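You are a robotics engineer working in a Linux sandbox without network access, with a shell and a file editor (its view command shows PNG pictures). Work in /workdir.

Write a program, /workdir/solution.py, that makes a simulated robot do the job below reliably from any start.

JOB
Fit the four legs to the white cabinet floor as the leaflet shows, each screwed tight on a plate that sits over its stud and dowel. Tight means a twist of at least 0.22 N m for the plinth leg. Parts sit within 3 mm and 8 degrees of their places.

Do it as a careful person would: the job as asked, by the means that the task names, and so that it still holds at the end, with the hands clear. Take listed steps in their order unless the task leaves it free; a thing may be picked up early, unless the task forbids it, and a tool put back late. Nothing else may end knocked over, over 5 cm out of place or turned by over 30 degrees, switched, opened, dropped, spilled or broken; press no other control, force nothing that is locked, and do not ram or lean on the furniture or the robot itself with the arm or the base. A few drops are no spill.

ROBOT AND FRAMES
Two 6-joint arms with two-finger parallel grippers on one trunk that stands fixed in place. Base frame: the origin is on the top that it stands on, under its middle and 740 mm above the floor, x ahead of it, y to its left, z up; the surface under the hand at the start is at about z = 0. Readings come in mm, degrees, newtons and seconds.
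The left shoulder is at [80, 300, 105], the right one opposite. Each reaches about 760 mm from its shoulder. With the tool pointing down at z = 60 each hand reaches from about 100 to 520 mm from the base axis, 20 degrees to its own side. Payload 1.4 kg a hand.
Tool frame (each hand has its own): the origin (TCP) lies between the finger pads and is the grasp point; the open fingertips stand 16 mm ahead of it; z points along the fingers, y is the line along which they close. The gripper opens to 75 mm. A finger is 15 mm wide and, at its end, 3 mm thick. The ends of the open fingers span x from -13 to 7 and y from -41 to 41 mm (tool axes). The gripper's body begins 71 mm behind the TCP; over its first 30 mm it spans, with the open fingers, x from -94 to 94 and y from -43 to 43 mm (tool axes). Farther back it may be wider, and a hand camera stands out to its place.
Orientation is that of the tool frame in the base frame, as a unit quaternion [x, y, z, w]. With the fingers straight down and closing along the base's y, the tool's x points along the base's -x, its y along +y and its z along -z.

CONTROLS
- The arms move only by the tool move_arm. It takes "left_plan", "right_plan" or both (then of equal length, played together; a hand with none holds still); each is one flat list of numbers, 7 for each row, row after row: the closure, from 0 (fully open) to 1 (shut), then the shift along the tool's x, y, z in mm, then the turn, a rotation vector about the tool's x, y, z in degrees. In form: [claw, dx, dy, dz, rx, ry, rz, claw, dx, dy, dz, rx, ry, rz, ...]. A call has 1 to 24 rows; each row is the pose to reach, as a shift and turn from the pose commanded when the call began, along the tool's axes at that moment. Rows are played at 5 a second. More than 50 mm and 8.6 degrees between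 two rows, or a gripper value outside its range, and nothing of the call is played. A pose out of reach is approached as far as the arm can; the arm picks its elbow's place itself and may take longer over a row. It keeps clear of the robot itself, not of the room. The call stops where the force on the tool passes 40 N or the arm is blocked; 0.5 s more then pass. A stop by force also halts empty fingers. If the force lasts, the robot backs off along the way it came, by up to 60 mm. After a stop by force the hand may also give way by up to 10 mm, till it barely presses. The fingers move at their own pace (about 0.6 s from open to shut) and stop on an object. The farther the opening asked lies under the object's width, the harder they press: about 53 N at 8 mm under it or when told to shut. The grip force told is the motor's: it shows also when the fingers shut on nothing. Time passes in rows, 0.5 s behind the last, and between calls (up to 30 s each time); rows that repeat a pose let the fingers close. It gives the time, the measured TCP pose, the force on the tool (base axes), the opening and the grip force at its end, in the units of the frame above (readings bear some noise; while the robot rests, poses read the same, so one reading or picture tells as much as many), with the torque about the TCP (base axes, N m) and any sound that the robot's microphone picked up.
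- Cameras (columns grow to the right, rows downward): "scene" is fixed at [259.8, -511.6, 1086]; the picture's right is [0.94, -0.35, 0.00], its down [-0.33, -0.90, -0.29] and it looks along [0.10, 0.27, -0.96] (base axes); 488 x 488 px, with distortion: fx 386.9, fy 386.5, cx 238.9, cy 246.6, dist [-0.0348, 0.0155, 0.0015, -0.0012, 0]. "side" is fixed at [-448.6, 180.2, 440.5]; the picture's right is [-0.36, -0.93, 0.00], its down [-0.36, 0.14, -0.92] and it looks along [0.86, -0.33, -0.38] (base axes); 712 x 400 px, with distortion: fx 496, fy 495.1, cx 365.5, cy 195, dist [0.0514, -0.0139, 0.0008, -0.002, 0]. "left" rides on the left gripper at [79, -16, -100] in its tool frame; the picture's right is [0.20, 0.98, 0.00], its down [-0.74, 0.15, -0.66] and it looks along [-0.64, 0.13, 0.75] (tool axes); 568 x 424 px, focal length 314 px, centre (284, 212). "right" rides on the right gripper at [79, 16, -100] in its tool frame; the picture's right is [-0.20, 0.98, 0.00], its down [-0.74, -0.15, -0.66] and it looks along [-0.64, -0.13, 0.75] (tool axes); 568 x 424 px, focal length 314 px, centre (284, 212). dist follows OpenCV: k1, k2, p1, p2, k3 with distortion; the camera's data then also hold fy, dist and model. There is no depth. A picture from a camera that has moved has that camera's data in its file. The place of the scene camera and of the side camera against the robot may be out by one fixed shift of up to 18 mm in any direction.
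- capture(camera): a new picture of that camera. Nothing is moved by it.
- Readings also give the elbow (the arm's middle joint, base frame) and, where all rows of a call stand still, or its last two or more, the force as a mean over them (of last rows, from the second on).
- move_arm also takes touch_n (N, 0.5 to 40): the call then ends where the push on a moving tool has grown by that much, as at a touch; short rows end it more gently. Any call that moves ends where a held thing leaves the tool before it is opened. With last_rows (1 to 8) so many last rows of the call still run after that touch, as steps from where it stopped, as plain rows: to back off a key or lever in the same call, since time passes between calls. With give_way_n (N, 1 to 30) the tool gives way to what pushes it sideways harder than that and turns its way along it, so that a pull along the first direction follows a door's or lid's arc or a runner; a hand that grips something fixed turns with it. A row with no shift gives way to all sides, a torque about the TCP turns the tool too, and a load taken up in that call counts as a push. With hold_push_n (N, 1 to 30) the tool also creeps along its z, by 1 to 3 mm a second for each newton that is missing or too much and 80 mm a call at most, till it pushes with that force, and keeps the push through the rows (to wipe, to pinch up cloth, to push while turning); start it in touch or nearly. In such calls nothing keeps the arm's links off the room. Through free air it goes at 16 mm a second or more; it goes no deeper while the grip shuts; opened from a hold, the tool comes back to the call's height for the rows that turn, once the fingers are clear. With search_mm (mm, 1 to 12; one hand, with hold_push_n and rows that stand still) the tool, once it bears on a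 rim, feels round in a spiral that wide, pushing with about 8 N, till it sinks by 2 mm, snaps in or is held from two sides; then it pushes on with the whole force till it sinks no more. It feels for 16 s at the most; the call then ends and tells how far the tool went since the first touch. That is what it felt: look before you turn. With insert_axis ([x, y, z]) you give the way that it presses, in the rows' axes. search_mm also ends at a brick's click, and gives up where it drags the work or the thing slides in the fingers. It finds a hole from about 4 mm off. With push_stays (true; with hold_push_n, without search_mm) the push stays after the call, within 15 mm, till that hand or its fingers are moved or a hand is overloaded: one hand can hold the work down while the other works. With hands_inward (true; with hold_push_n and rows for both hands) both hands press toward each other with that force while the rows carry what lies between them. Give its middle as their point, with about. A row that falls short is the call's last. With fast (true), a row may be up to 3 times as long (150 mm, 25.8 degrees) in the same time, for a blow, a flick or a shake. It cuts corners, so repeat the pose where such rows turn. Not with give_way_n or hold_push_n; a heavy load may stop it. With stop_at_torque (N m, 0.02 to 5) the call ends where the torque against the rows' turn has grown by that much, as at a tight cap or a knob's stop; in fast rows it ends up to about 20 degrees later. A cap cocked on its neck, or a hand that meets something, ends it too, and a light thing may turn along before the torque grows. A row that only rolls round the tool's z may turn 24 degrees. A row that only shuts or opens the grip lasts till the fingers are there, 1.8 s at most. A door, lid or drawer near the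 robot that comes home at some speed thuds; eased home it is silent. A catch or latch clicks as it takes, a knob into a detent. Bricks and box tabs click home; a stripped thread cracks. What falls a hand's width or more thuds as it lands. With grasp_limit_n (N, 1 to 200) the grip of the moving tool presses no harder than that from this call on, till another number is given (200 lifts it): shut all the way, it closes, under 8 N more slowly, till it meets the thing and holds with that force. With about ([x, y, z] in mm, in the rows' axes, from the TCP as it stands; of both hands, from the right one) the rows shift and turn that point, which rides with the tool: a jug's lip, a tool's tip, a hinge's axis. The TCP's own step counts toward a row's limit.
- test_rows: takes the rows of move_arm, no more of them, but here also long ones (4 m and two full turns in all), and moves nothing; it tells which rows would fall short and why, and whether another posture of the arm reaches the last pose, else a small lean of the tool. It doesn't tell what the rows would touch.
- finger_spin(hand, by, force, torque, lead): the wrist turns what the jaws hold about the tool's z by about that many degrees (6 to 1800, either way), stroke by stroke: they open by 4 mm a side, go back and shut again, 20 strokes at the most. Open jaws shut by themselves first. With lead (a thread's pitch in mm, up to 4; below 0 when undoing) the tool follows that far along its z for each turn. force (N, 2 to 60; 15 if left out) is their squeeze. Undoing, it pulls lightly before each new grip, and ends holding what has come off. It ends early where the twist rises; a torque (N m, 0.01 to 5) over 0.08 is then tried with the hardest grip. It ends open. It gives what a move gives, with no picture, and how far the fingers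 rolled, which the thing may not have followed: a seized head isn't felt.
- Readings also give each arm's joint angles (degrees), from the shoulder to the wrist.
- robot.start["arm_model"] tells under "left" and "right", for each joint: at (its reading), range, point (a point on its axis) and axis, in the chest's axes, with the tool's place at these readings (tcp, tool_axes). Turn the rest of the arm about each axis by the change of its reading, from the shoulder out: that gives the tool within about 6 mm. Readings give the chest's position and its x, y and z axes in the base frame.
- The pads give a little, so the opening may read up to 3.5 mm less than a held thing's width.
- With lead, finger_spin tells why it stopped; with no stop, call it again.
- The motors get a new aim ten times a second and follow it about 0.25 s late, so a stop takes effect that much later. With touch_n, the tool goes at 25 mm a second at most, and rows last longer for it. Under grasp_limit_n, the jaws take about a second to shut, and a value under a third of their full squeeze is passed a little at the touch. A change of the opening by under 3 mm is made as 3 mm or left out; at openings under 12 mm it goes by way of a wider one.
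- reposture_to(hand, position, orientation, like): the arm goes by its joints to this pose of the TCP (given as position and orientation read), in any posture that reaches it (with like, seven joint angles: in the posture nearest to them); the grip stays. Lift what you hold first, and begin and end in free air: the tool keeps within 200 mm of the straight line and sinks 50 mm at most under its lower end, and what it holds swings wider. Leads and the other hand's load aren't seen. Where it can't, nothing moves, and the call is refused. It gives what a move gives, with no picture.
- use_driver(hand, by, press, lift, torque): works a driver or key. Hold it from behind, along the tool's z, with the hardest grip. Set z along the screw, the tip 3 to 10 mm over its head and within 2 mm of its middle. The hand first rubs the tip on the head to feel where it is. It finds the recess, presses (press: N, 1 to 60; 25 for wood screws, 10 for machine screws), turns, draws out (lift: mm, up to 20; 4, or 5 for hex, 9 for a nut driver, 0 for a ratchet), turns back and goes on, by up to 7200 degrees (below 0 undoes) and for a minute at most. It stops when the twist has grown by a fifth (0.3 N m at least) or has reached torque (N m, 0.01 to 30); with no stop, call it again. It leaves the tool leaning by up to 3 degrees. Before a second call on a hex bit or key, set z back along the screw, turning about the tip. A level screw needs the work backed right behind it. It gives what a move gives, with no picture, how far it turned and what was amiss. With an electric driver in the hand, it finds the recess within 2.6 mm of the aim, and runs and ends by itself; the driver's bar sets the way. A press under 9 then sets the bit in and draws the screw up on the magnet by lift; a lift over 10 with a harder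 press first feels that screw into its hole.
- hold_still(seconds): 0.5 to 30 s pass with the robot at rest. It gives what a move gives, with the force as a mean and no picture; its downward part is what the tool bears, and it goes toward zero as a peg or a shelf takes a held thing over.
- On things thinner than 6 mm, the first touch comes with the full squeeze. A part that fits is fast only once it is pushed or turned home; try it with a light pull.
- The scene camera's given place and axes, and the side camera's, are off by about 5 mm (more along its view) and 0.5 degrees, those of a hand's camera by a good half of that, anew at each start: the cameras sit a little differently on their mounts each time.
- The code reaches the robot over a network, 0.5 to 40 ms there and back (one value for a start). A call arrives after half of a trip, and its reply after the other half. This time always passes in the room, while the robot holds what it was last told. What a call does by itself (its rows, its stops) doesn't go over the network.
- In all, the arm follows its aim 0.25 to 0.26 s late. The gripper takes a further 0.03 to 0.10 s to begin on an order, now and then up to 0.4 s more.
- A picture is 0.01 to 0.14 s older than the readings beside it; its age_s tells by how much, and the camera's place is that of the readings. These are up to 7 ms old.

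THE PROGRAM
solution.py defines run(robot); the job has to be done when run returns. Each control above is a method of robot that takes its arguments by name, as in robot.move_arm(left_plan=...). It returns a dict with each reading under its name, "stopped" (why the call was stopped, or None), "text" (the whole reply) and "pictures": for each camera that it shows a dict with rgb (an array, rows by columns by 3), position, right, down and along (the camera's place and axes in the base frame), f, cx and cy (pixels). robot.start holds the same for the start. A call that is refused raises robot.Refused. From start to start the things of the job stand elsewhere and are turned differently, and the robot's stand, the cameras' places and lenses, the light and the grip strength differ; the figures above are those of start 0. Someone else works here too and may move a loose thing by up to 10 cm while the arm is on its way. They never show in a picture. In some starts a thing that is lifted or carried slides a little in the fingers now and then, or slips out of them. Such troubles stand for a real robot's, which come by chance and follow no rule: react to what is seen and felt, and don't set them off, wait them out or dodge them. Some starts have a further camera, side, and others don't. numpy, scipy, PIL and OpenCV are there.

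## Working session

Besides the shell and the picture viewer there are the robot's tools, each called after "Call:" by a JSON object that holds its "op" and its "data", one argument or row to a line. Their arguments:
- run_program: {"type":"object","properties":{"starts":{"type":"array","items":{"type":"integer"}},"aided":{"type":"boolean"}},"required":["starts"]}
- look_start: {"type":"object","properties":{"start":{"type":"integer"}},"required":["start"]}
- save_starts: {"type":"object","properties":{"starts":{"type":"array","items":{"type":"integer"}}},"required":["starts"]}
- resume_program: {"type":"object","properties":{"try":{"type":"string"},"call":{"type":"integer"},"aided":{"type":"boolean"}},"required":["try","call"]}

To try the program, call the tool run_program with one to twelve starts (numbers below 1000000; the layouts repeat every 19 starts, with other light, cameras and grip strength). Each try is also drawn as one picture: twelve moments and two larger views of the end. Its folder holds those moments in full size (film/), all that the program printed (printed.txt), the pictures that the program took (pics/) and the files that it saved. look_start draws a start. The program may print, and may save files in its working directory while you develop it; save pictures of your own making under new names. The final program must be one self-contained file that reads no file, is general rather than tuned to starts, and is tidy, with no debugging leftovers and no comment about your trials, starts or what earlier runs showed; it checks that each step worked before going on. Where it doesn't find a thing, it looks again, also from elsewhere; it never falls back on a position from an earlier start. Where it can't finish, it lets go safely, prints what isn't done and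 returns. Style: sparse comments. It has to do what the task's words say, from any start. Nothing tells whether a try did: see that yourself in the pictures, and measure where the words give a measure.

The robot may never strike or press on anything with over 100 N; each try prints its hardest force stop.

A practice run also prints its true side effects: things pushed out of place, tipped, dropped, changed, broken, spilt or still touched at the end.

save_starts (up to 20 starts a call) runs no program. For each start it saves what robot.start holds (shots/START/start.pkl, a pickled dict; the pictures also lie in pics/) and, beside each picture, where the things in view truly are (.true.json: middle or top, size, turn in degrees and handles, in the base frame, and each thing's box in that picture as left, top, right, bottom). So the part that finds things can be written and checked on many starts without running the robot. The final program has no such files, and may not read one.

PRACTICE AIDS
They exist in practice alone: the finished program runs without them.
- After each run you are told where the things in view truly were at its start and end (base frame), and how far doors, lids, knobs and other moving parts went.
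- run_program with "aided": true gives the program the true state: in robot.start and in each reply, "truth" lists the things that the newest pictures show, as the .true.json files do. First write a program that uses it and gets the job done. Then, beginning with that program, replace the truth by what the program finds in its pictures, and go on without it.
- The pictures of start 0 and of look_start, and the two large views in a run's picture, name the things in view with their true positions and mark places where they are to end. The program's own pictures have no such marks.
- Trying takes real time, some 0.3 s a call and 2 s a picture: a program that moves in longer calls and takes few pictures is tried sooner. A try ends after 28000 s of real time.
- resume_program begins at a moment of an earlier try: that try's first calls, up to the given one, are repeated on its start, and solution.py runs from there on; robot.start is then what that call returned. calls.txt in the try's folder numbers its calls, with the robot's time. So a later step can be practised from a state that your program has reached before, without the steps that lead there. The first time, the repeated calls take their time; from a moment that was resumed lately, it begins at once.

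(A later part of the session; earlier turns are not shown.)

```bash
        """Set the part down till its hole takes the stud, whose top it meets so far above the goal."""
        spots = grid(*[np.arange(-4.5, 4.6, 0.25)] * 2)
        likely, drift = (1 + norm(spots) ** 2 / 3) ** -2, np.zeros(2)
        within = norm(spots[:, None] - spots) < 1
        for attempt in range(24):
            aim = spots[(within @ likely).argmax()] - drift
            arm.settle(shift(*aim, top + 3.5) @ goal @ inv(arm.hold), 0.7, 0.6, 4)
            height = self.lower(arm, goal[2, 3] + top - 4.5, 9) - goal[2, 3]
            landed = (arm.load - goal)[:2, 3]
            debug("stud", arm.side, None, (), attempt, aim + drift, landed, height - top, arm.read("ft_force"))
            if height < top - 2.7:
                self.measure_hold(arm)
                if arm.load[2, 3] - goal[2, 3] < top - 2.2:
                    return
            likely *= 1 - 0.85 * np.exp(-norm(spots - landed) ** 4)
            drift += 0.4 * (landed - aim - drift)
            self.ease(arm, 6)
            if attempt % 3 == 2:
                self.measure_hold(arm)
        raise Failed(f"the {arm.part.kind} did not go over its stud")

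    def seat_plate(self, move):
        arm, plate = move.arm, move.part
        goal = self.over_seat(arm, move.seat, move.target, STUD_HEIGHT)
        self.find_stud(arm, goal, STUD_HEIGHT)
        for turn in np.array([0, 2.5, -2.5, 5, -5, 0, 8, -8]) * DEG:
            self.lower(arm, goal[2, 3] + 14)
            upright = frame(spin(2, turn) @ goal[:3, :3], arm.load[:3, 3])
            arm.settle(upright @ inv(arm.hold), 3, 0.7, 2)
            self.lower(arm, goal[2, 3] - 3)
            self.measure_hold(arm)
            height = arm.load[2, 3] - goal[2, 3]
            debug("dowel", arm.side, None, (), turn / DEG, between(goal, arm.load) / spread(1, 1), arm.read("ft_force"), point(inv(arm.load), goal[:3, 3]) @ arm.hold[:3, :3].T)
            if height < 3:
                break
            self.ease(arm, max(14 - height, 3))
        else:
            raise Failed("the plate did not go down over its dowel")
        self.ease(arm)
        plate.pose = goal
        self.let_go(arm, 58)
        self.check_fitted(arm, plate, move)

    def check_fitted(self, arm, part, move):
        """Look whether the part that was let go sits in its place."""
        view = arm.look()
        fit = snap(view, part, spread(3, (1, 1, 3)), self.rng)
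        off = between(part.pose, rolled_like(fit.pose, part.pose) if part.kind == "leg" else fit.pose)
        debug("check", arm.side, view, [(part.shape, fit.pose)], fit.match, fit.seen, off / spread(1, 1))
        if fit.match < 0.5 or norm(off[:2]) > 6 or off[2] > 5 or norm(off[3:]) > 6 * DEG:
            self.room.loose.append(part)
            raise Failed(f"the {part.kind} does not sit right")
        part.pose = move.target
        self.room.fitted[part.kind][move.seat] = part

    def seat_leg(self, move):
        arm, leg = move.arm, move.part
        top = STUD_HEIGHT - PLATE_HEIGHT
        goal = self.over_seat(arm, move.seat, move.target, top + 6)
        self.find_stud(arm, goal, top)
        height = self.lower(arm, goal[2, 3], 7) - goal[2, 3]
        debug("thread", arm.side, None, (), between(goal, arm.load) / spread(1, 1), point(inv(arm.load), goal[:3, 3]) @ arm.hold[:3, :3].T)
        if height > THREAD_DEPTH + 3:
            raise Failed("the leg did not go down to its thread")
        leg.pose = goal = frame(goal[:3, :3], np.r_[(goal + arm.load)[:2, 3] / 2, goal[2, 3]])
        self.screw(arm, leg, move.take)
        leg.pose = goal
        self.let_go(arm, 70)
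        self.check_fitted(arm, leg, move)

    def screw(self, arm, leg, take):
        """Turn the leg that is held on its thread clockwise, stroke by stroke, till it is tight."""
        axis, total = leg.pose, 0.0
        start, span = self.planner.stroke(arm, leg, axis, take)
        first = (start + math.pi) % (2 * math.pi) - math.pi if start % (2 * math.pi) > span + 20 * DEG else start % (2 * math.pi)
        debug("stroke", arm.side, None, (), start / DEG, span / DEG, first / DEG)
        if span < 40 * DEG:
            raise Failed("the hand has no room to turn the leg")
        tool, angle, end = inv(arm.hold), 0.0, first - span
        while total < 2400 * DEG:
            if self.turn_leg(arm, raised(axis, -1), tool, angle, end):
                debug("tight", arm.side, None, (), total / DEG, arm.read("torque"), arm.reply["t"])
                return
            total += angle - end
            tool, angle, arm.part = take, first, None
            arm.gap = 70
            arm.line(raised(arm.aim, 3), touching=True)
            arm.set_gap(70)
            arm.play(raised(axis, 2) @ about_z(steps_between(end, first)) @ tool)
            arm.settle(raised(axis, 2) @ about_z(first) @ tool, 2, 1.5, 3)
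            arm.set_gap(0)
            if not FOOT_WIDTH - 6 < arm.opening < FOOT_WIDTH + 3:
                raise Failed("the leg is no longer on its stud")
        raise Failed("the leg turns without getting tight")

    def turn_leg(self, arm, axis, tool, angle, end):
        """One stroke; True if the leg came tight in it."""
        while angle > end + 2 * DEG:
            if arm.play(axis @ about_z(steps_between(angle, end)) @ tool, touching=True, stop_at_torque=0.4):
                return False
            for _ in range(5):
                arm.reply = self.robot.hold_still(seconds=0.5)
                twist = arm.read("torque")[2] + np.cross(arm.pose[:3, 3] - axis[:3, 3], arm.read("ft_force"))[2] / 1000
                debug("twist", arm.side, None, (), twist, heading((inv(axis) @ arm.pose @ inv(tool))[:3, 0]) / DEG)
                if twist > TIGHT:
                    return True
                now = heading((inv(axis) @ arm.aim @ inv(tool))[:3, 0]) - angle
                angle += (now + math.pi) % (2 * math.pi) - math.pi - 2.5 * DEG
                if angle < end - 3 * DEG:
                    return False
                arm.play([axis @ about_z(angle) @ tool], touching=True)
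        return False


def steps_between(start, end, step=7 * DEG):
    return np.linspace(start, end, math.ceil(abs(end - start) / step) + 2)[1:]
EOF
cat > src/i_job.py <<'EOF'


# ---------------------------------------------------------------- the job

class Job(Fitter):
    def work(self):
        self.first_look()
        for kind in KINDS:
            for _ in range(45):
                if not self.room.missing(kind):
                    break
                move = self.next_move(kind)
                try:
                    self.carry_out(move)
                except (Failed, self.robot.Refused) as trouble:
                    print(f"Trying again: {trouble}.")
                    move.part.failures += 1
                    self.free_hand(move.arm)
                    self.overview()
            if self.room.missing(kind):
                raise Failed(f"too many tries with the {kind}s")

    def next_move(self, kind):
        looks = self.further_looks()
        while not (move := self.planner.next_move(kind)):
            if next(looks, "none left"):
                raise Failed(f"no further {kind} was found within reach")
        debug("MOVE", move.arm.side, None, (), kind, move.part.middle.round(), f"cost {move.cost:.1f} tilt {move.grip.tilt / DEG:.0f} h {move.grip.height:.0f} seat {move.seat}", move.target[:3, 3].round(), "t", max(a.reply["t"] for a in self.arms))
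        save(self, "s%04d" % max(a.reply["t"] for a in self.arms))
        return move

    def carry_out(self, move):
        arm = move.arm
        planned_blind = not arm.calibrated
        self.make_ready(arm)
        if planned_blind or not self.take(move):
            return
        if move.seat is None:
            self.put_down(arm, move.target, move.grip.gap)
        elif move.part.kind == "plate":
            self.seat_plate(move)
        else:
            self.seat_leg(move)

    def free_hand(self, arm):
        """Put down whatever the hand holds, and draw it back."""
        for _ in range(3):
            if arm.part and arm.opening > arm.width - 9:
                try:
                    arm.line(lifted(arm, arm.pose), 10)
                    self.measure_hold(arm)
                    if (place := self.planner.resting_place(arm)) is not None:
                        self.put_down(arm, place, arm.width + 20)
                except (Failed, self.robot.Refused) as trouble:
                    print(f"While putting a part down: {trouble}.")
        self.let_go(arm, min(max(arm.opening, 45) + 15, FULL_OPENING))

    def finish(self):
        for arm in self.arms:
            try:
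                if arm.part or arm.gap == 0:
                    self.free_hand(arm)
                if self.room.board is not None:
                    self.park(arm)
            except (Failed, self.robot.Refused) as trouble:
                print(f"The {arm.side} arm is not parked: {trouble}.")
        missing = [f"{self.room.missing(kind)} {kind}(s)" for kind in KINDS if self.room.missing(kind)]
        print(f"Not done: {' and '.join(missing)} not fitted." if missing else "All four legs are tight on their plates.")


def run(robot):
    job = Job(robot)
    try:
        job.work()
    except (Failed, robot.Refused) as trouble:
        print(f"Giving up: {trouble}.")
    job.finish()
EOF
python3 - <<'EOF'
def sub(path, old, new):
    s=open(path).read(); assert s.count(old)==1,(path,old,s.count(old)); open(path,'w').write(s.replace(old,new))
sub('src/b_vision.py','''    def whiteness(self):''','''    def shows(self, part):
        return self.visible(np.vstack(part.solids())).mean() > 0.8

    def whiteness(self):''')
sub('src/b_vision.py','''        return norm(self.spine()[:, None, :2] - other.spine()[None, :, :2]).min()
''','''        return norm(self.spine()[:, None, :2] - other.spine()[None, :, :2]).min()

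    def resembles(self, other):
        return self.kind == other.kind and norm(self.spine()[:, :2] - other.spine()[:, :2]).max() < 10
''')
sub('src/d_room.py','''    def floor(self''','''    def mistaken_near(self, part):
        """How often a close look has found nothing where this part seems to be."""
        return sum(part.resembles(other) for other in self.mistaken)

    def floor(self''')
sub('src/a_base.py','BOARD_TOP, STUD_HEIGHT,','KINDS = ("plate", "leg")\nBOARD_TOP, STUD_HEIGHT,')
s=open('src/z_debug.py').read()
s=s[:s.index('def save(')]+'''def save(H,name):
    P=lambda p:dict(p.__dict__)
    pickle.dump(dict(arms=[{k:v for k,v in a.__dict__.items() if k not in('robot','part')}|{'reply':{k:v for k,v in a.reply.items() if k!='pictures'}} for a in H.arms],board=H.room.board,leaflet=H.room.leaflet,
      loose=[P(p) for p in H.room.loose],fitted={k:{i:P(p) for i,p in v.items()} for k,v in H.room.fitted.items()},scene=H.scene_pose,held=[a.part and a.part.kind for a in H.arms],rng=H.rng.bit_generator.state),open(name+'.pkl','wb'))
def restore(H,d,r=None):
    for a,s,k in zip(H.arms,d['arms'],d['held']):
        a.__dict__.update(s);a.part=k and Part(k,a.pose@a.hold)
    H.room.board,H.room.leaflet,H.scene_pose=d['board'],d['leaflet'],d['scene'];H.rng.bit_generator.state=d['rng']
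    H.room.loose=[Part(**p) for p in d['loose']];H.room.fitted={k:{i:Part(**p) for i,p in v.items()} for k,v in d['fitted'].items()}
'''
open('src/z_debug.py','w').write(s)
EOF
cat > exp/full.py <<'EOF'

_run=run
def run(robot):
    if 'STATE' in globals(): Job.first_look=lambda self:restore(self,STATE)
    try: _run(robot)
    finally:
        dump();print(('.'*99+'\n')*0,end='')
EOF
cat > exp/t_plan.py <<'EOF'
exec(open('/workdir/exp/lib.py').read())
debug=lambda *a:None
class R: pass
def world(i):
    """the layout from its true places"""
    s=pickle.load(open(f'/workdir/shots/{i}/start.pkl','rb'));r=R();r.start=s
    S=Surveyor(r);v=S.scene_view(s['pictures']['scene']);assert S.find_board(v);S.survey(v)
    T=[t for t in json.load(open(f'/workdir/shots/{i}/pics/000_scene.true.json'))['things'] if t['name'] in('leg plate','plinth leg')]
    off=np.median([min((np.array(t['centre'][:2])-p.middle[:2] for t in T),key=norm) for p in S.room.loose if p.kind=='leg'] or [[0,0]],0)
    for a in S.arms: a.errors=a.errors.copy();a.errors[:2]=-off;a.calibrated=True
    seen=S.room.loose;S.room.loose=[]
    for t in T:
        kind=t['name'].split()[1];c=np.array(t['centre'][:2])-off
        near=[p for p in seen if p.kind==kind and norm(p.middle[:2]-c)<22]
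        S.room.loose.append(near[0] if near else Part(kind,(standing if kind=='plate' else leg_lying)(c,np.random.uniform(0,7)),.5))
    return S
if __name__=='__main__':
  np.random.seed(0)
  for i in eval(sys.argv[1]):
    S=world(i);P=Planner(S.room);room=S.room;print('layout',i,len(room.loose),room.board[:2,3])
    for kind in KINDS:
        out='';t=time.time();n=0
        while room.missing(kind) and n<16:
            m=P.next_move(kind);n+=1
            if m is None: out+=' NONE '+str([p.middle.round() for p in room.candidates(kind)]);break
            p=m.part
            if room.floor(p.middle[:2])==0: out+=('\n   ' if kind=='leg' else '')+f' d={norm(p.middle[:2]-m.arm.base[:2]):.0f}'
            out+=f' {m.arm.side[0]} c={m.cost:.1f} t={m.grip.tilt/DEG:.0f}'+(f' h{m.grip.height:.0f}/{m.grip.depth:.0f} yz={(p.pose@m.take)[2,1]:.1f}' if m.grip in SPARE_GRIPS else '')+'>'+(f'S{m.seat};' if m.seat is not None else ('up' if m.target[2,2]>.9 else 'lie'))
            p.pose=rested(kind,m.target)
            if m.seat is not None: room.fitted[kind][m.seat]=p;room.loose.remove(p)
        print(' ',kind,out,'%.1fs'%((time.time()-t)/n),flush=True)
EOF
cd exp; (OMP_NUM_THREADS=1 python3 t_plan.py "[0,5,13,15,18,1,2,3,4,6]" > /tmp/p1.txt 2>&1 &  OMP_NUM_THREADS=1 python3 t_plan.py "[7,8,9,10,11,12,14,16,17]" > /tmp/p2.txt 2>&1; wait); cat /tmp/p1.txt /tmp/p2.txt
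```

```text
layout 0 8 [ 327.1  -176.89]
  plate  d=479 r c=3.3 t=10>S0; d=493 r c=3.4 t=-10>S2; d=202 r c=4.2 t=-10>S3; d=641 r c=5.0 t=43>S1; 0.1s
  leg 
    d=449 r c=7.6 t=61>up r c=4.6 t=8>S3;
    d=325 l c=10.7 t=120>lie r c=7.7 t=61>up r c=4.7 t=8>S2;
    d=375 r c=10.9 t=97>lie r c=7.9 t=61>up r c=4.9 t=16>S0;
    d=395 r c=8.1 t=61>up r c=5.1 t=16>S1; 0.5s
layout 5 8 [314.72  34.65]
  plate  d=348 r c=3.1 t=0>S3; d=398 l c=3.0 t=0>S0; d=179 r c=3.1 t=0>S1; d=388 r c=3.7 t=-10>S2; 0.1s
  leg 
    d=373 l c=8.2 t=-60>up l c=4.6 t=8>S2;
    d=335 r c=7.6 t=68>up r c=4.6 t=8>S3;
    d=341 l c=10.2 t=-57 h38/6 yz=-0.3>up l c=4.9 t=16>S0;
    d=100 l c=12.9 t=-93 h38/6 yz=-0.3>lie l c=8.0 t=54>up r c=5.0 t=16>S1; 0.6s
layout 13 8 [ 393.18 -275.68]
  plate  d=329 r c=3.2 t=0>S0; d=381 r c=3.0 t=0>S2; d=286 r c=3.2 t=0>S3; d=576 r c=6.9 t=38>S1; 0.1s
  leg 
    d=449 l c=7.6 t=61>up r c=4.6 t=8>S2;
    d=387 r c=12.0 t=-81 h38/6 yz=0.0>lie r c=7.8 t=61>up r c=4.8 t=16>S0;
    d=475 r c=12.1 t=99 h38/6 yz=0.0>lie r c=7.9 t=68>up r c=4.9 t=16>S3;
    d=648 r c=15.9 t=123 h32/10 yz=0.0>lie r c=8.6 t=68>up r c=5.5 t=24>S1; 0.5s
layout 15 8 [ 410.64 -235.73]
  plate  d=304 r c=3.3 t=0>S3; d=192 r c=3.0 t=0>S0; d=427 r c=3.2 t=0>S2; d=663 r c=7.9 t=49>S1; 0.2s
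  leg 
    d=418 r c=7.8 t=68>up r c=4.6 t=8>S2;
    d=236 l c=7.9 t=61>up r c=4.8 t=16>S0;
    d=660 r c=8.7 t=-45>up r c=4.9 t=16>S3;
    d=730 r c=20.1 t=135 h32/10 yz=0.5>lie r c=8.6 t=68>up r c=5.5 t=24>S1; 0.5s
layout 18 8 [ 400.05 -191.18]
  plate  d=439 r c=3.0 t=0>S2; d=459 r c=3.2 t=10>S0; d=505 r c=3.4 t=-10>S3; d=623 r c=7.5 t=38>up r c=3.4 t=-20>S1; 0.1s
  leg 
    d=138 r c=7.6 t=68>up r c=4.5 t=8>S2;
    d=486 r c=10.9 t=97>lie r c=7.9 t=54>up r c=4.9 t=16>S3;
    d=355 l c=9.6 t=54>up r c=5.0 t=16>S0;
    d=724 r c=12.2 t=-33 h77/10 yz=-0.3>up r c=5.6 t=24>S1; 0.5s
layout 1 8 [322.38 100.02]
  plate  d=161 l c=3.0 t=0>S0; d=406 l c=3.2 t=0>S2; d=394 r c=3.6 t=-10>S1; d=278 l c=3.2 t=0>S3; 0.1s
  leg 
    d=186 r c=7.7 t=61>up l c=4.7 t=8>S2;
    d=337 r c=10.7 t=97>lie l c=7.7 t=54>up r c=4.7 t=8>S3;
    d=169 l c=9.4 t=61>up l c=4.8 t=8>S0;
    d=383 l c=11.1 t=97>lie l c=8.1 t=54>up r c=5.1 t=16>S1; 0.6s
layout 2 8 [301.74  79.16]
  plate  d=436 l c=4.0 t=10>S0; d=186 l c=3.2 t=0>S2; d=421 r c=3.0 t=0>S3; d=241 r c=3.2 t=0>S1; 0.1s
  leg 
    d=141 l c=7.8 t=68>up l c=4.7 t=8>S2;
    d=344 r c=10.7 t=97>lie l c=7.7 t=54>up r c=4.7 t=8>S3;
    d=265 l c=7.8 t=68>up l c=4.7 t=8>S0;
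    d=222 r c=8.7 t=-68>up r c=5.1 t=16>S1; 0.5s
layout 3 8 [295.95 311.15]
  plate  d=228 l c=3.1 t=0>S0; d=380 l c=3.0 t=0>S1; d=356 l c=4.0 t=0>S2; d=168 l c=3.0 t=0>S3; 0.1s
  leg 
    d=508 l c=7.7 t=47>up l c=4.6 t=8>S2;
    d=409 l c=10.7 t=97>lie l c=7.7 t=61>up l c=4.7 t=8>S1;
    d=110 l c=9.6 t=-57 h38/6 yz=-0.2>up l c=4.8 t=8>S3;
    d=531 l c=8.0 t=61>up l c=4.9 t=16>S0; 0.5s
layout 4 8 [303.06  19.07]
  plate  d=134 l c=3.1 t=0>S0; d=127 r c=3.2 t=0>S3; d=442 l c=3.2 t=0>S2; d=223 r c=3.0 t=0>S1; 0.1s
  leg 
    d=296 r c=7.8 t=68>up r c=4.6 t=8>S3;
    d=323 l c=7.6 t=61>up l c=4.6 t=8>S2;
    d=214 l c=9.3 t=-68>up l c=4.8 t=16>S0;
    d=508 r c=11.0 t=110>lie l c=8.0 t=68>up r c=4.9 t=16>S1; 0.5s
layout 6 8 [261.09  70.82]
  plate  d=351 l c=3.0 t=0>S0; d=187 r c=3.0 t=0>S3; d=293 r c=3.1 t=0>S1; d=393 l c=3.3 t=0>S2; 0.1s
  leg 
    d=185 r c=8.3 t=-68>up r c=4.6 t=8>S3;
    d=156 l c=7.6 t=68>up l c=4.6 t=8>S0;
    d=242 r c=7.9 t=68>up r c=4.9 t=16>S1;
    d=214 l c=8.1 t=68>up l c=5.0 t=8>S2; 0.5s
layout 7 8 [301.11  15.73]
  plate  d=171 l c=3.0 t=0>S0; d=213 r c=3.0 t=0>S3; d=480 r c=3.6 t=20>S1; d=341 l c=3.0 t=0>S2; 0.1s
  leg 
    d=327 l c=9.2 t=68>up r c=4.6 t=8>S3;
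    d=357 l c=7.6 t=54>up l c=4.6 t=8>S2;
    d=209 r c=7.9 t=68>up l c=4.8 t=16>S0;
    d=160 r c=8.0 t=68>up r c=4.9 t=16>S1; 0.5s
layout 8 8 [283.99 326.53]
  plate  d=383 l c=3.0 t=0>S1; d=297 l c=3.0 t=0>S3; d=199 l c=3.7 t=-30>S0; d=513 l c=3.6 t=20>S2; 0.1s
  leg 
    d=401 l c=7.6 t=68>up l c=4.6 t=8>S2;
    d=512 l c=10.7 t=110>lie l c=7.7 t=61>up l c=4.7 t=8>S3;
    d=567 l c=9.2 t=54>up l c=4.7 t=8>S1;
    d=208 r c=7.9 t=68>up l c=4.9 t=16>S0; 0.5s
layout 9 8 [303.28  28.04]
  plate  d=136 l c=3.0 t=0>S0; d=421 l c=3.0 t=0>S2; d=209 r c=3.0 t=0>S3; d=266 l c=3.6 t=-20>S1; 0.1s
  leg 
    d=200 l c=7.6 t=61>up r c=4.6 t=8>S3;
    d=273 r c=7.6 t=61>up l c=4.6 t=8>S2;
    d=496 l c=8.5 t=-52>up l c=4.8 t=16>S0;
    d=476 r c=12.6 t=-54 h32/10 yz=0.4>up r c=4.9 t=16>S1; 0.5s
layout 10 8 [313.62 322.14]
  plate  d=404 l c=3.1 t=0>S0; d=357 l c=3.7 t=-10>S2; d=322 l c=3.2 t=0>S1; d=516 l c=3.5 t=-20>S3; 0.1s
  leg 
    d=138 l c=7.8 t=68>up l c=4.6 t=8>S2;
    d=333 l c=10.7 t=82>lie l c=7.7 t=61>up l c=4.7 t=8>S1;
    d=545 l c=7.8 t=54>up l c=4.8 t=8>S3;
    d=282 r c=7.9 t=68>up l c=4.9 t=16>S0; 0.5s
layout 11 8 [285.52 327.74]
  plate  d=347 l c=3.0 t=0>S1; d=372 l c=3.3 t=0>S3; d=575 l c=4.6 t=30>S0; d=531 l c=3.8 t=-30>S2; 0.1s
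  leg 
    d=245 l c=8.2 t=68>up l c=4.6 t=8>S2;
    d=223 l c=7.9 t=61>up l c=4.7 t=8>S1;
    d=349 l c=7.7 t=61>up l c=4.7 t=8>S3;
    d=488 l c=10.9 t=110>lie l c=7.9 t=68>up l c=4.9 t=16>S0; 0.5s
layout 12 8 [302.58 320.2 ]
  plate  d=338 l c=3.0 t=0>S1; d=453 l c=3.3 t=10>S3; d=468 l c=3.3 t=10>S0; d=473 l c=3.5 t=10>S2; 0.1s
  leg 
    d=170 l c=8.0 t=68>up l c=4.6 t=8>S2;
    d=368 l c=7.8 t=68>up l c=4.7 t=8>S1;
    d=321 l c=8.2 t=61>up l c=4.8 t=8>S3;
    d=234 r c=7.9 t=68>up l c=4.9 t=16>S0; 0.5s
layout 14 8 [ 248.6  -305.47]
  plate  d=230 r c=3.1 t=0>S1; d=448 r c=3.1 t=0>S0; d=522 r c=3.5 t=-20>S3; d=562 r c=4.8 t=30>S2; 0.1s
  leg 
    d=395 r c=7.6 t=61>up r c=4.6 t=8>S0;
    d=299 r c=8.2 t=-60>up r c=4.6 t=8>S1;
    d=262 l c=7.8 t=61>up r c=4.8 t=8>S3;
    d=477 r c=8.5 t=68>up r c=5.2 t=8>S2; 0.5s
layout 16 8 [293.1  314.77]
  plate  d=421 l c=3.2 t=0>S0; d=239 l c=3.3 t=0>S2; d=418 l c=3.1 t=0>S1; d=217 l c=3.2 t=-10>S3; 0.1s
  leg 
    d=306 r c=8.3 t=47>up l c=4.6 t=8>S2;
    d=412 l c=8.3 t=-60>up l c=4.7 t=8>S1;
    d=441 l c=7.8 t=61>up l c=4.8 t=8>S3;
    d=595 l c=8.2 t=47>up l c=4.8 t=16>S0; 0.5s
layout 17 8 [303.75  34.15]
  plate  d=195 l c=3.1 t=0>S0; d=456 r c=3.2 t=10>S1; d=220 r c=3.0 t=0>S3; d=166 l c=3.3 t=0>S2; 0.1s
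  leg 
    d=195 r c=8.0 t=68>up r c=4.6 t=8>S3;
    d=263 l c=8.0 t=68>up l c=4.6 t=8>S2;
    d=161 l c=7.9 t=61>up l c=4.9 t=16>S0;
    d=210 r c=8.0 t=61>up r c=4.9 t=16>S1; 0.5s
```

```bash
cd /workdir && cat mk.sh && wc -l src/*.py && cat exp/full.py && cat src/a_base.py
```

```text
#!/bin/bash
# mk.sh experiment [state.pkl]
cd /workdir; cat src/[a-j]_*.py src/z_debug.py > solution.py
if [ -n "$2" ]; then echo "import base64;STATE=pickle.loads(base64.b64decode('$(base64 -w0 $2)'))" >> solution.py; fi
cat $1 >> solution.py; python3 -c "import solution"
  279 src/a_base.py
  341 src/b_vision.py
  196 src/c_arm.py
  124 src/d_room.py
  178 src/e_look.py
  212 src/f_plan.py
  146 src/g_hands.py
  143 src/h_fit.py
   77 src/i_job.py
   75 src/kin0.py
   38 src/z_debug.py
 1809 total

_run=run
def run(robot):
    if 'STATE' in globals(): Job.first_look=lambda self:restore(self,STATE)
    try: _run(robot)
    finally:
        dump();print(('.'*99+'\n')*0,end='')
"""Fit four plates and four plinth legs to the cabinet floor. Lengths in mm, angles in radians."""
import math
from dataclasses import dataclass, field

import cv2
import numpy as np
from scipy.optimize import least_squares
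from scipy.spatial.transform import Rotation

DEG = math.pi / 180
UP = np.array([0.0, 0.0, 1.0])


class Failed(Exception):
    """A step did not work."""


class Dropped(Failed):
    """The part has left the hand."""


# ---------------------------------------------------------------- geometry

def spin(axis, angle):
    """Rotation matrices about a coordinate axis."""
    angle = np.asarray(angle, float)
    i, j = (axis + 1) % 3, (axis + 2) % 3
    R = np.zeros(angle.shape + (3, 3))
    R[..., axis, axis] = 1
    R[..., i, i] = R[..., j, j] = np.cos(angle)
    R[..., j, i] = np.sin(angle)
    R[..., i, j] = -np.sin(angle)
    return R


def frame(R=np.eye(3), p=(0, 0, 0)):
    R, p = np.asarray(R, float), np.asarray(p, float)
    M = np.zeros(np.broadcast_shapes(R.shape[:-2], p.shape[:-1]) + (4, 4))
    M[..., :3, :3], M[..., :3, 3], M[..., 3, 3] = R, p, 1
    return M


def shift(*p):
    return frame(p=p)


def inv(M):
    return np.linalg.inv(M)


def apply(M, P):
    return np.asarray(P, float) @ np.swapaxes(M[..., :3, :3], -1, -2) + M[..., None, :3, 3]


def point(M, p):
    return M[..., :3, :3] @ np.asarray(p, float) + M[..., :3, 3]


def rotvec(R):
    return Rotation.from_matrix(R).as_rotvec()


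def rotation(v):
    return Rotation.from_rotvec(v).as_matrix()


def about_z(angle):
    return frame(spin(2, angle))


def raised(M, height):
    return shift(0, 0, height) @ M


def moved(M, twist):
    """M shifted by twist[:3] and turned about its own origin by twist[3:], both in the outer axes."""
    return frame(rotation(twist[..., 3:]) @ M[..., :3, :3], M[..., :3, 3] + twist[..., :3])


def between(A, B):
    """The twist that takes A to B."""
    turn = rotvec(B[..., :3, :3] @ np.swapaxes(A[..., :3, :3], -1, -2))
    return np.concatenate([B[..., :3, 3] - A[..., :3, 3], turn], -1)


def spread(mm, degrees):
    return np.r_[np.broadcast_to(mm, 3), np.broadcast_to(degrees, 3) * DEG]


def norm(v):
    return np.linalg.norm(v, axis=-1)


def heading(v):
    return np.arctan2(v[..., 1], v[..., 0])


def grid(*axes):
    return np.stack(np.meshgrid(*axes, indexing="ij"), -1).reshape(-1, len(axes)).astype(float)


def ring(radius, z, x=0, y=0, n=36):
    a = np.arange(n) * 2 * math.pi / n
    return np.c_[x + radius * np.cos(a), y + radius * np.sin(a), np.full(n, float(z))]


def turned(profile, x=0, y=0, n=36):
    return np.vstack([ring(r, z, x, y, n) for r, z in profile])


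# ---------------------------------------------------------------- the parts

@dataclass
class Shape:
    """Convex solids, whose outline is darker than what lies around it, and rims (points, way to the brighter side)."""
    solids: list
    rims: object = None
    channel: int = 0
    trust: tuple = ()
    reversed: float = 0.6      # how much an edge counts whose outer side is the darker one, as in a shadow


def plate_rims(eye):
    hole, way = ring(5.35, 18, n=24), ring(1, 0, n=24)
    facing = way[:, :2] @ (eye[:2] - [TAIL, 0]) / max(norm(eye[:2] - [TAIL, 0]), 1)
    small = ring(4.55, 0, TAIL, n=24) + np.outer(facing > 0, [0, 0, 4])
    at_boss = small + (eye - small) * ((PLATE_HEIGHT - small[:, 2]) / (eye[2] - small[:, 2]))[:, None]
    seen = (np.abs(facing) > 0.55) & (norm(at_boss[:, :2]) > 21)
    return np.r_[hole, small[seen]], np.r_[way, -way[seen]]


def rectangle_rim(half_x, half_y, step):
    points, ways = [], []
    for s in (1, -1):
        for x in np.arange(step / 2 - half_x, half_x, step):
            points.append((x, s * half_y, 0)), ways.append((0, -s, 0))
        for y in np.arange(step / 2 - half_y, half_y, step):
            points.append((s * half_x, y, 0)), ways.append((-s, 0, 0))
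    return np.array(points, float), np.array(ways, float)


def board_rims(eye):
    points, ways = rectangle_rim(110, 165, 5)
    way_to_eye = (eye - points) / norm(eye - points)[:, None]
    at_cleat = points + way_to_eye * (8 / np.maximum(way_to_eye[:, 2:], 0.2))
    clear = (np.abs(points[:, 0]) > 42) & (np.abs(at_cleat[:, 0]) > 40) | (np.abs(points[:, 1]) < 160)
    return points[clear], ways[clear]


KINDS = ("plate", "leg")
BOARD_TOP, STUD_HEIGHT, PLATE_HEIGHT, TAIL = 18.0, 30.0, 18.0, 34.0
LEG_LENGTH, FOOT_AT = 85.0, 77.0
BOSS_WIDTH, FOOT_WIDTH, TUBE_WIDTH = 38.0, 48.0, 30.0
# The board's x points to the leaflet. A seat is the pose of a fitted plate, its tail over the dowel.
SEATS = [frame(spin(2, b * math.pi / 2), (72 * a, 112 * b, 0)) for a in (1, -1) for b in (1, -1)]
STUDS = [apply(S, turned([(4.95, 0), (4.95, 28.3), (3.3, STUD_HEIGHT)], n=16)) for S in SEATS]
DOWELS = [apply(S, turned([(3.9, 0), (3.9, 8.6), (2.9, 9.7)], TAIL, n=16)) for S in SEATS]
PLATE = Shape([np.r_[turned([(25.95, 0), (25.95, 3.8)]), turned([(11.05, 0), (11.05, 3.8)], TAIL)],
               turned([(19, 4), (19, 17.7)])], plate_rims)
LEG = Shape([turned([(15, 0), (15, 46)]), turned([(15.5, 46), (15.5, 62), (15, 66)]),
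             turned([(15, 66), (23.7, 71), (23.7, 83.3), (22.2, LEG_LENGTH)])], trust=(1, 0.4, 1))
LEAFLET_SIZE, LEAFLET_LEAN = (420.0, 305.0), 30 * DEG


def board_shape(bare=(), plated=()):
    """The board with the studs of the bare seats and the plates of the others."""
    solids = [DOWELS[i] for i in bare] + [apply(SEATS[i], PLATE.solids[0]) for i in plated]
    return Shape(solids + [STUDS[i] for i in bare], board_rims, 2, (1,) * len(solids) + (0.3,) * len(bare), 0)


def standing(xy, yaw, z=0.0):
    return frame(spin(2, yaw), (xy[0], xy[1], z))


def leg_lying(xy, yaw, z=0.0):
    """The leg's origin is at its threaded end and its z runs to the foot; xy is under its middle."""
    R = spin(2, yaw) @ spin(1, 82.5 * DEG)
    return frame(R, np.array([xy[0], xy[1], z + 20.3]) - R[:, 2] * LEG_LENGTH / 2)


# ---------------------------------------------------------------- the arm's geometry

SHOULDER = {"left": np.array([60.0, 300, 105]), "right": np.array([60.0, -300, 105])}
UPPER_ARM, FOREARM, FOREARM_BEND, WRIST_LINK = 264.03, math.hypot(60, 245), math.atan2(60, 245), 74.0
WRIST_TO_TCP = np.array([44, 0, 166.3])
LOWER = np.array([-148, -88, 22, -88, -88, -118]) * DEG
UPPER = np.array([148, 118, 175, 88, 88, 118]) * DEG


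def camera_mount(side):
    s = 1 if side == "left" else -1
    R = np.array([[0.2023 * s, -0.7386, -0.6431], [0.9793, 0.1525 * s, 0.133 * s], [0, -0.6567, 0.7541]])
    return frame(rotation(rotvec(R)), (78.68, -16.33 * s, -100.15))


def link_pitches(q):
    return q[..., 1], q[..., 1] + q[..., 2] - FOREARM_BEND, q[..., 1] + q[..., 2] + q[..., 3]


def skeleton(base, q):
    """Shoulder, elbow, the two wrist joints, and the tool's pose."""
    out = spin(2, q[..., 0])[..., 0]
    joints = [base + 20 * out]
    for length, pitch in zip((UPPER_ARM, FOREARM, WRIST_LINK), link_pitches(q)):
        joints.append(joints[-1] + length * (np.sin(pitch)[..., None] * out + np.cos(pitch)[..., None] * UP))
    R = spin(2, q[..., 0]) @ spin(1, pitch) @ spin(0, q[..., 4]) @ spin(2, q[..., 5])
    return joints, frame(R, joints[-1] + R @ WRIST_TO_TCP)


def forward(base, q):
    return skeleton(base, q)[1]


def inverse(base, M):
    """Joint angles for tool poses; the elbow is past its limit where the pose is too far away."""
    wrist = point(M, -WRIST_TO_TCP) - base
    turn = heading(wrist)
    Q = spin(2, -turn) @ M[..., :3, :3]
    pitch = np.arctan2(Q[..., 0, 2], Q[..., 2, 2]) % (2 * math.pi)
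    side = -np.arcsin(np.clip(Q[..., 1, 2], -1, 1))
    X = spin(0, -side) @ spin(1, -pitch) @ Q
    r = norm(wrist[..., :2]) - 20 - WRIST_LINK * np.sin(pitch)
    z = wrist[..., 2] - WRIST_LINK * np.cos(pitch)
    k = (r * r + z * z - UPPER_ARM ** 2 - FOREARM ** 2) / (2 * UPPER_ARM * FOREARM)
    bend = np.arccos(np.clip(k, -1, 1))
    lean = np.arctan2(r, z) - np.arctan2(FOREARM * np.sin(bend), UPPER_ARM + FOREARM * np.cos(bend))
    elbow = bend + FOREARM_BEND - np.maximum(k - 1, 0)
    return np.stack([turn, lean, elbow, pitch - lean - elbow, side, heading(X[..., 0])], -1)


def gravity_torques(q):
    a, b, c = (np.sin(p) for p in link_pitches(q))
    return np.stack([0 * a, 7.9 * a + 4.7 * b + 1.46 * c, 4.7 * b + 1.46 * c, 1.46 * c, 0 * a, 0 * a], -1)


def finger_solids(opening):
    """Three sections of each finger, tip first, in the tool's frame."""
    levels = [[(6.2, 0, 14.9), (6.2, 2.6, 14.9), (-5.4, 0, 14.9), (-5.4, 2.6, 14.9)],
              [(6.2, 0, -12.2), (6.2, 7.5, -12.2), (-27.6, 0, -12.2)],
              [(6.2, 0, -52), (6.2, 24.1, -52), (-54.9, 0, -52)],
              [(8, 0, -70), (8, 26, -70), (8, 26, -52), (-94, 0, -70), (-94, 26, -70)]]
    return [(np.array(levels[k] + levels[k + 1]) + (0, opening / 2, 0)) * (1, s, 1) for k in range(3) for s in (1, -1)]


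def hand_balls(side, opening):
    """The hand as balls (x, y, z, radius) in the tool's frame, fingertips first."""
    finger = np.array([(4, 1.3, 13, 2), (-3.5, 1.3, 13, 2), (3, 2.5, 2, 3), (-13, 1.5, 2, 3), (2, 4, -12, 4.5),
                       (-11, 2, -12, 4), (-24, 1, -12, 4), (-1, 7.5, -30, 8), (-18, 4, -30, 6), (-35, 2, -30, 5),
                       (-4, 13, -55, 13), (-28, 9, -57, 11), (-50, 5, -56, 8), (-70, 5, -65, 8), (-88, 5, -72, 8)])
    y = -18 if side == "left" else 18
    rest = [(-44, 0, -122, 36), (-44, 0, -165, 40), (87, y, -109, 19), (55, y * 0.7, -120, 12), (22, y * 0.3, -125, 14)]
    balls = np.r_[(finger[:, None] * [(1, 1, 1, 1), (1, -1, 1, 1)]).reshape(-1, 4),
                  grid((-78, -44, -8), (-28, 0, 28), [-86], [17]), rest]
    apart = np.zeros_like(balls)
    apart[:2 * len(finger), 1] = np.tile([0.5, -0.5], len(finger))
    return balls + np.multiply.outer(opening, apart)


def carried(M, balls):
    centres = apply(M, balls[..., :3])
    return np.concatenate([centres, np.broadcast_to(balls[..., 3:], centres.shape[:-1] + (1,))], -1)


def link_balls(joints, q):
    """Upper arm, forearm, wrist, and the motor that stands out from the wrist."""
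    motor = joints[-1] - 60 * (spin(2, q[..., 0]) @ spin(1, link_pitches(q)[2]))[..., 0]
    centres = [a + (b - a) * k / n for a, b, n in zip(joints, joints[1:], (4, 4, 1)) for k in range(1, n + 1)]
    centres = np.stack(centres + [motor], -2)
    radii = np.array([40, 40, 44, 52, 48, 42, 40, 42, 42, 36.0])
    return np.concatenate([centres, np.broadcast_to(radii[:, None], centres.shape[:-1] + (1,))], -1)


def solids_of(balls):
    unit = np.r_[turned([(0.7, -0.7), (1, 0), (0.7, 0.7)], n=8), [UP, -UP]]
    return [ball[:3] + ball[3] * unit for ball in balls]


POST = np.array([(0, 0, 20, 55), (0, 0, 80, 50)] + [(-0.24 * (z - 60), 0, z, 30) for z in range(130, 600, 45)]
                + [(x, y, 615, 48) for x in (-100, -150) for y in (-32, 32)], float)
```

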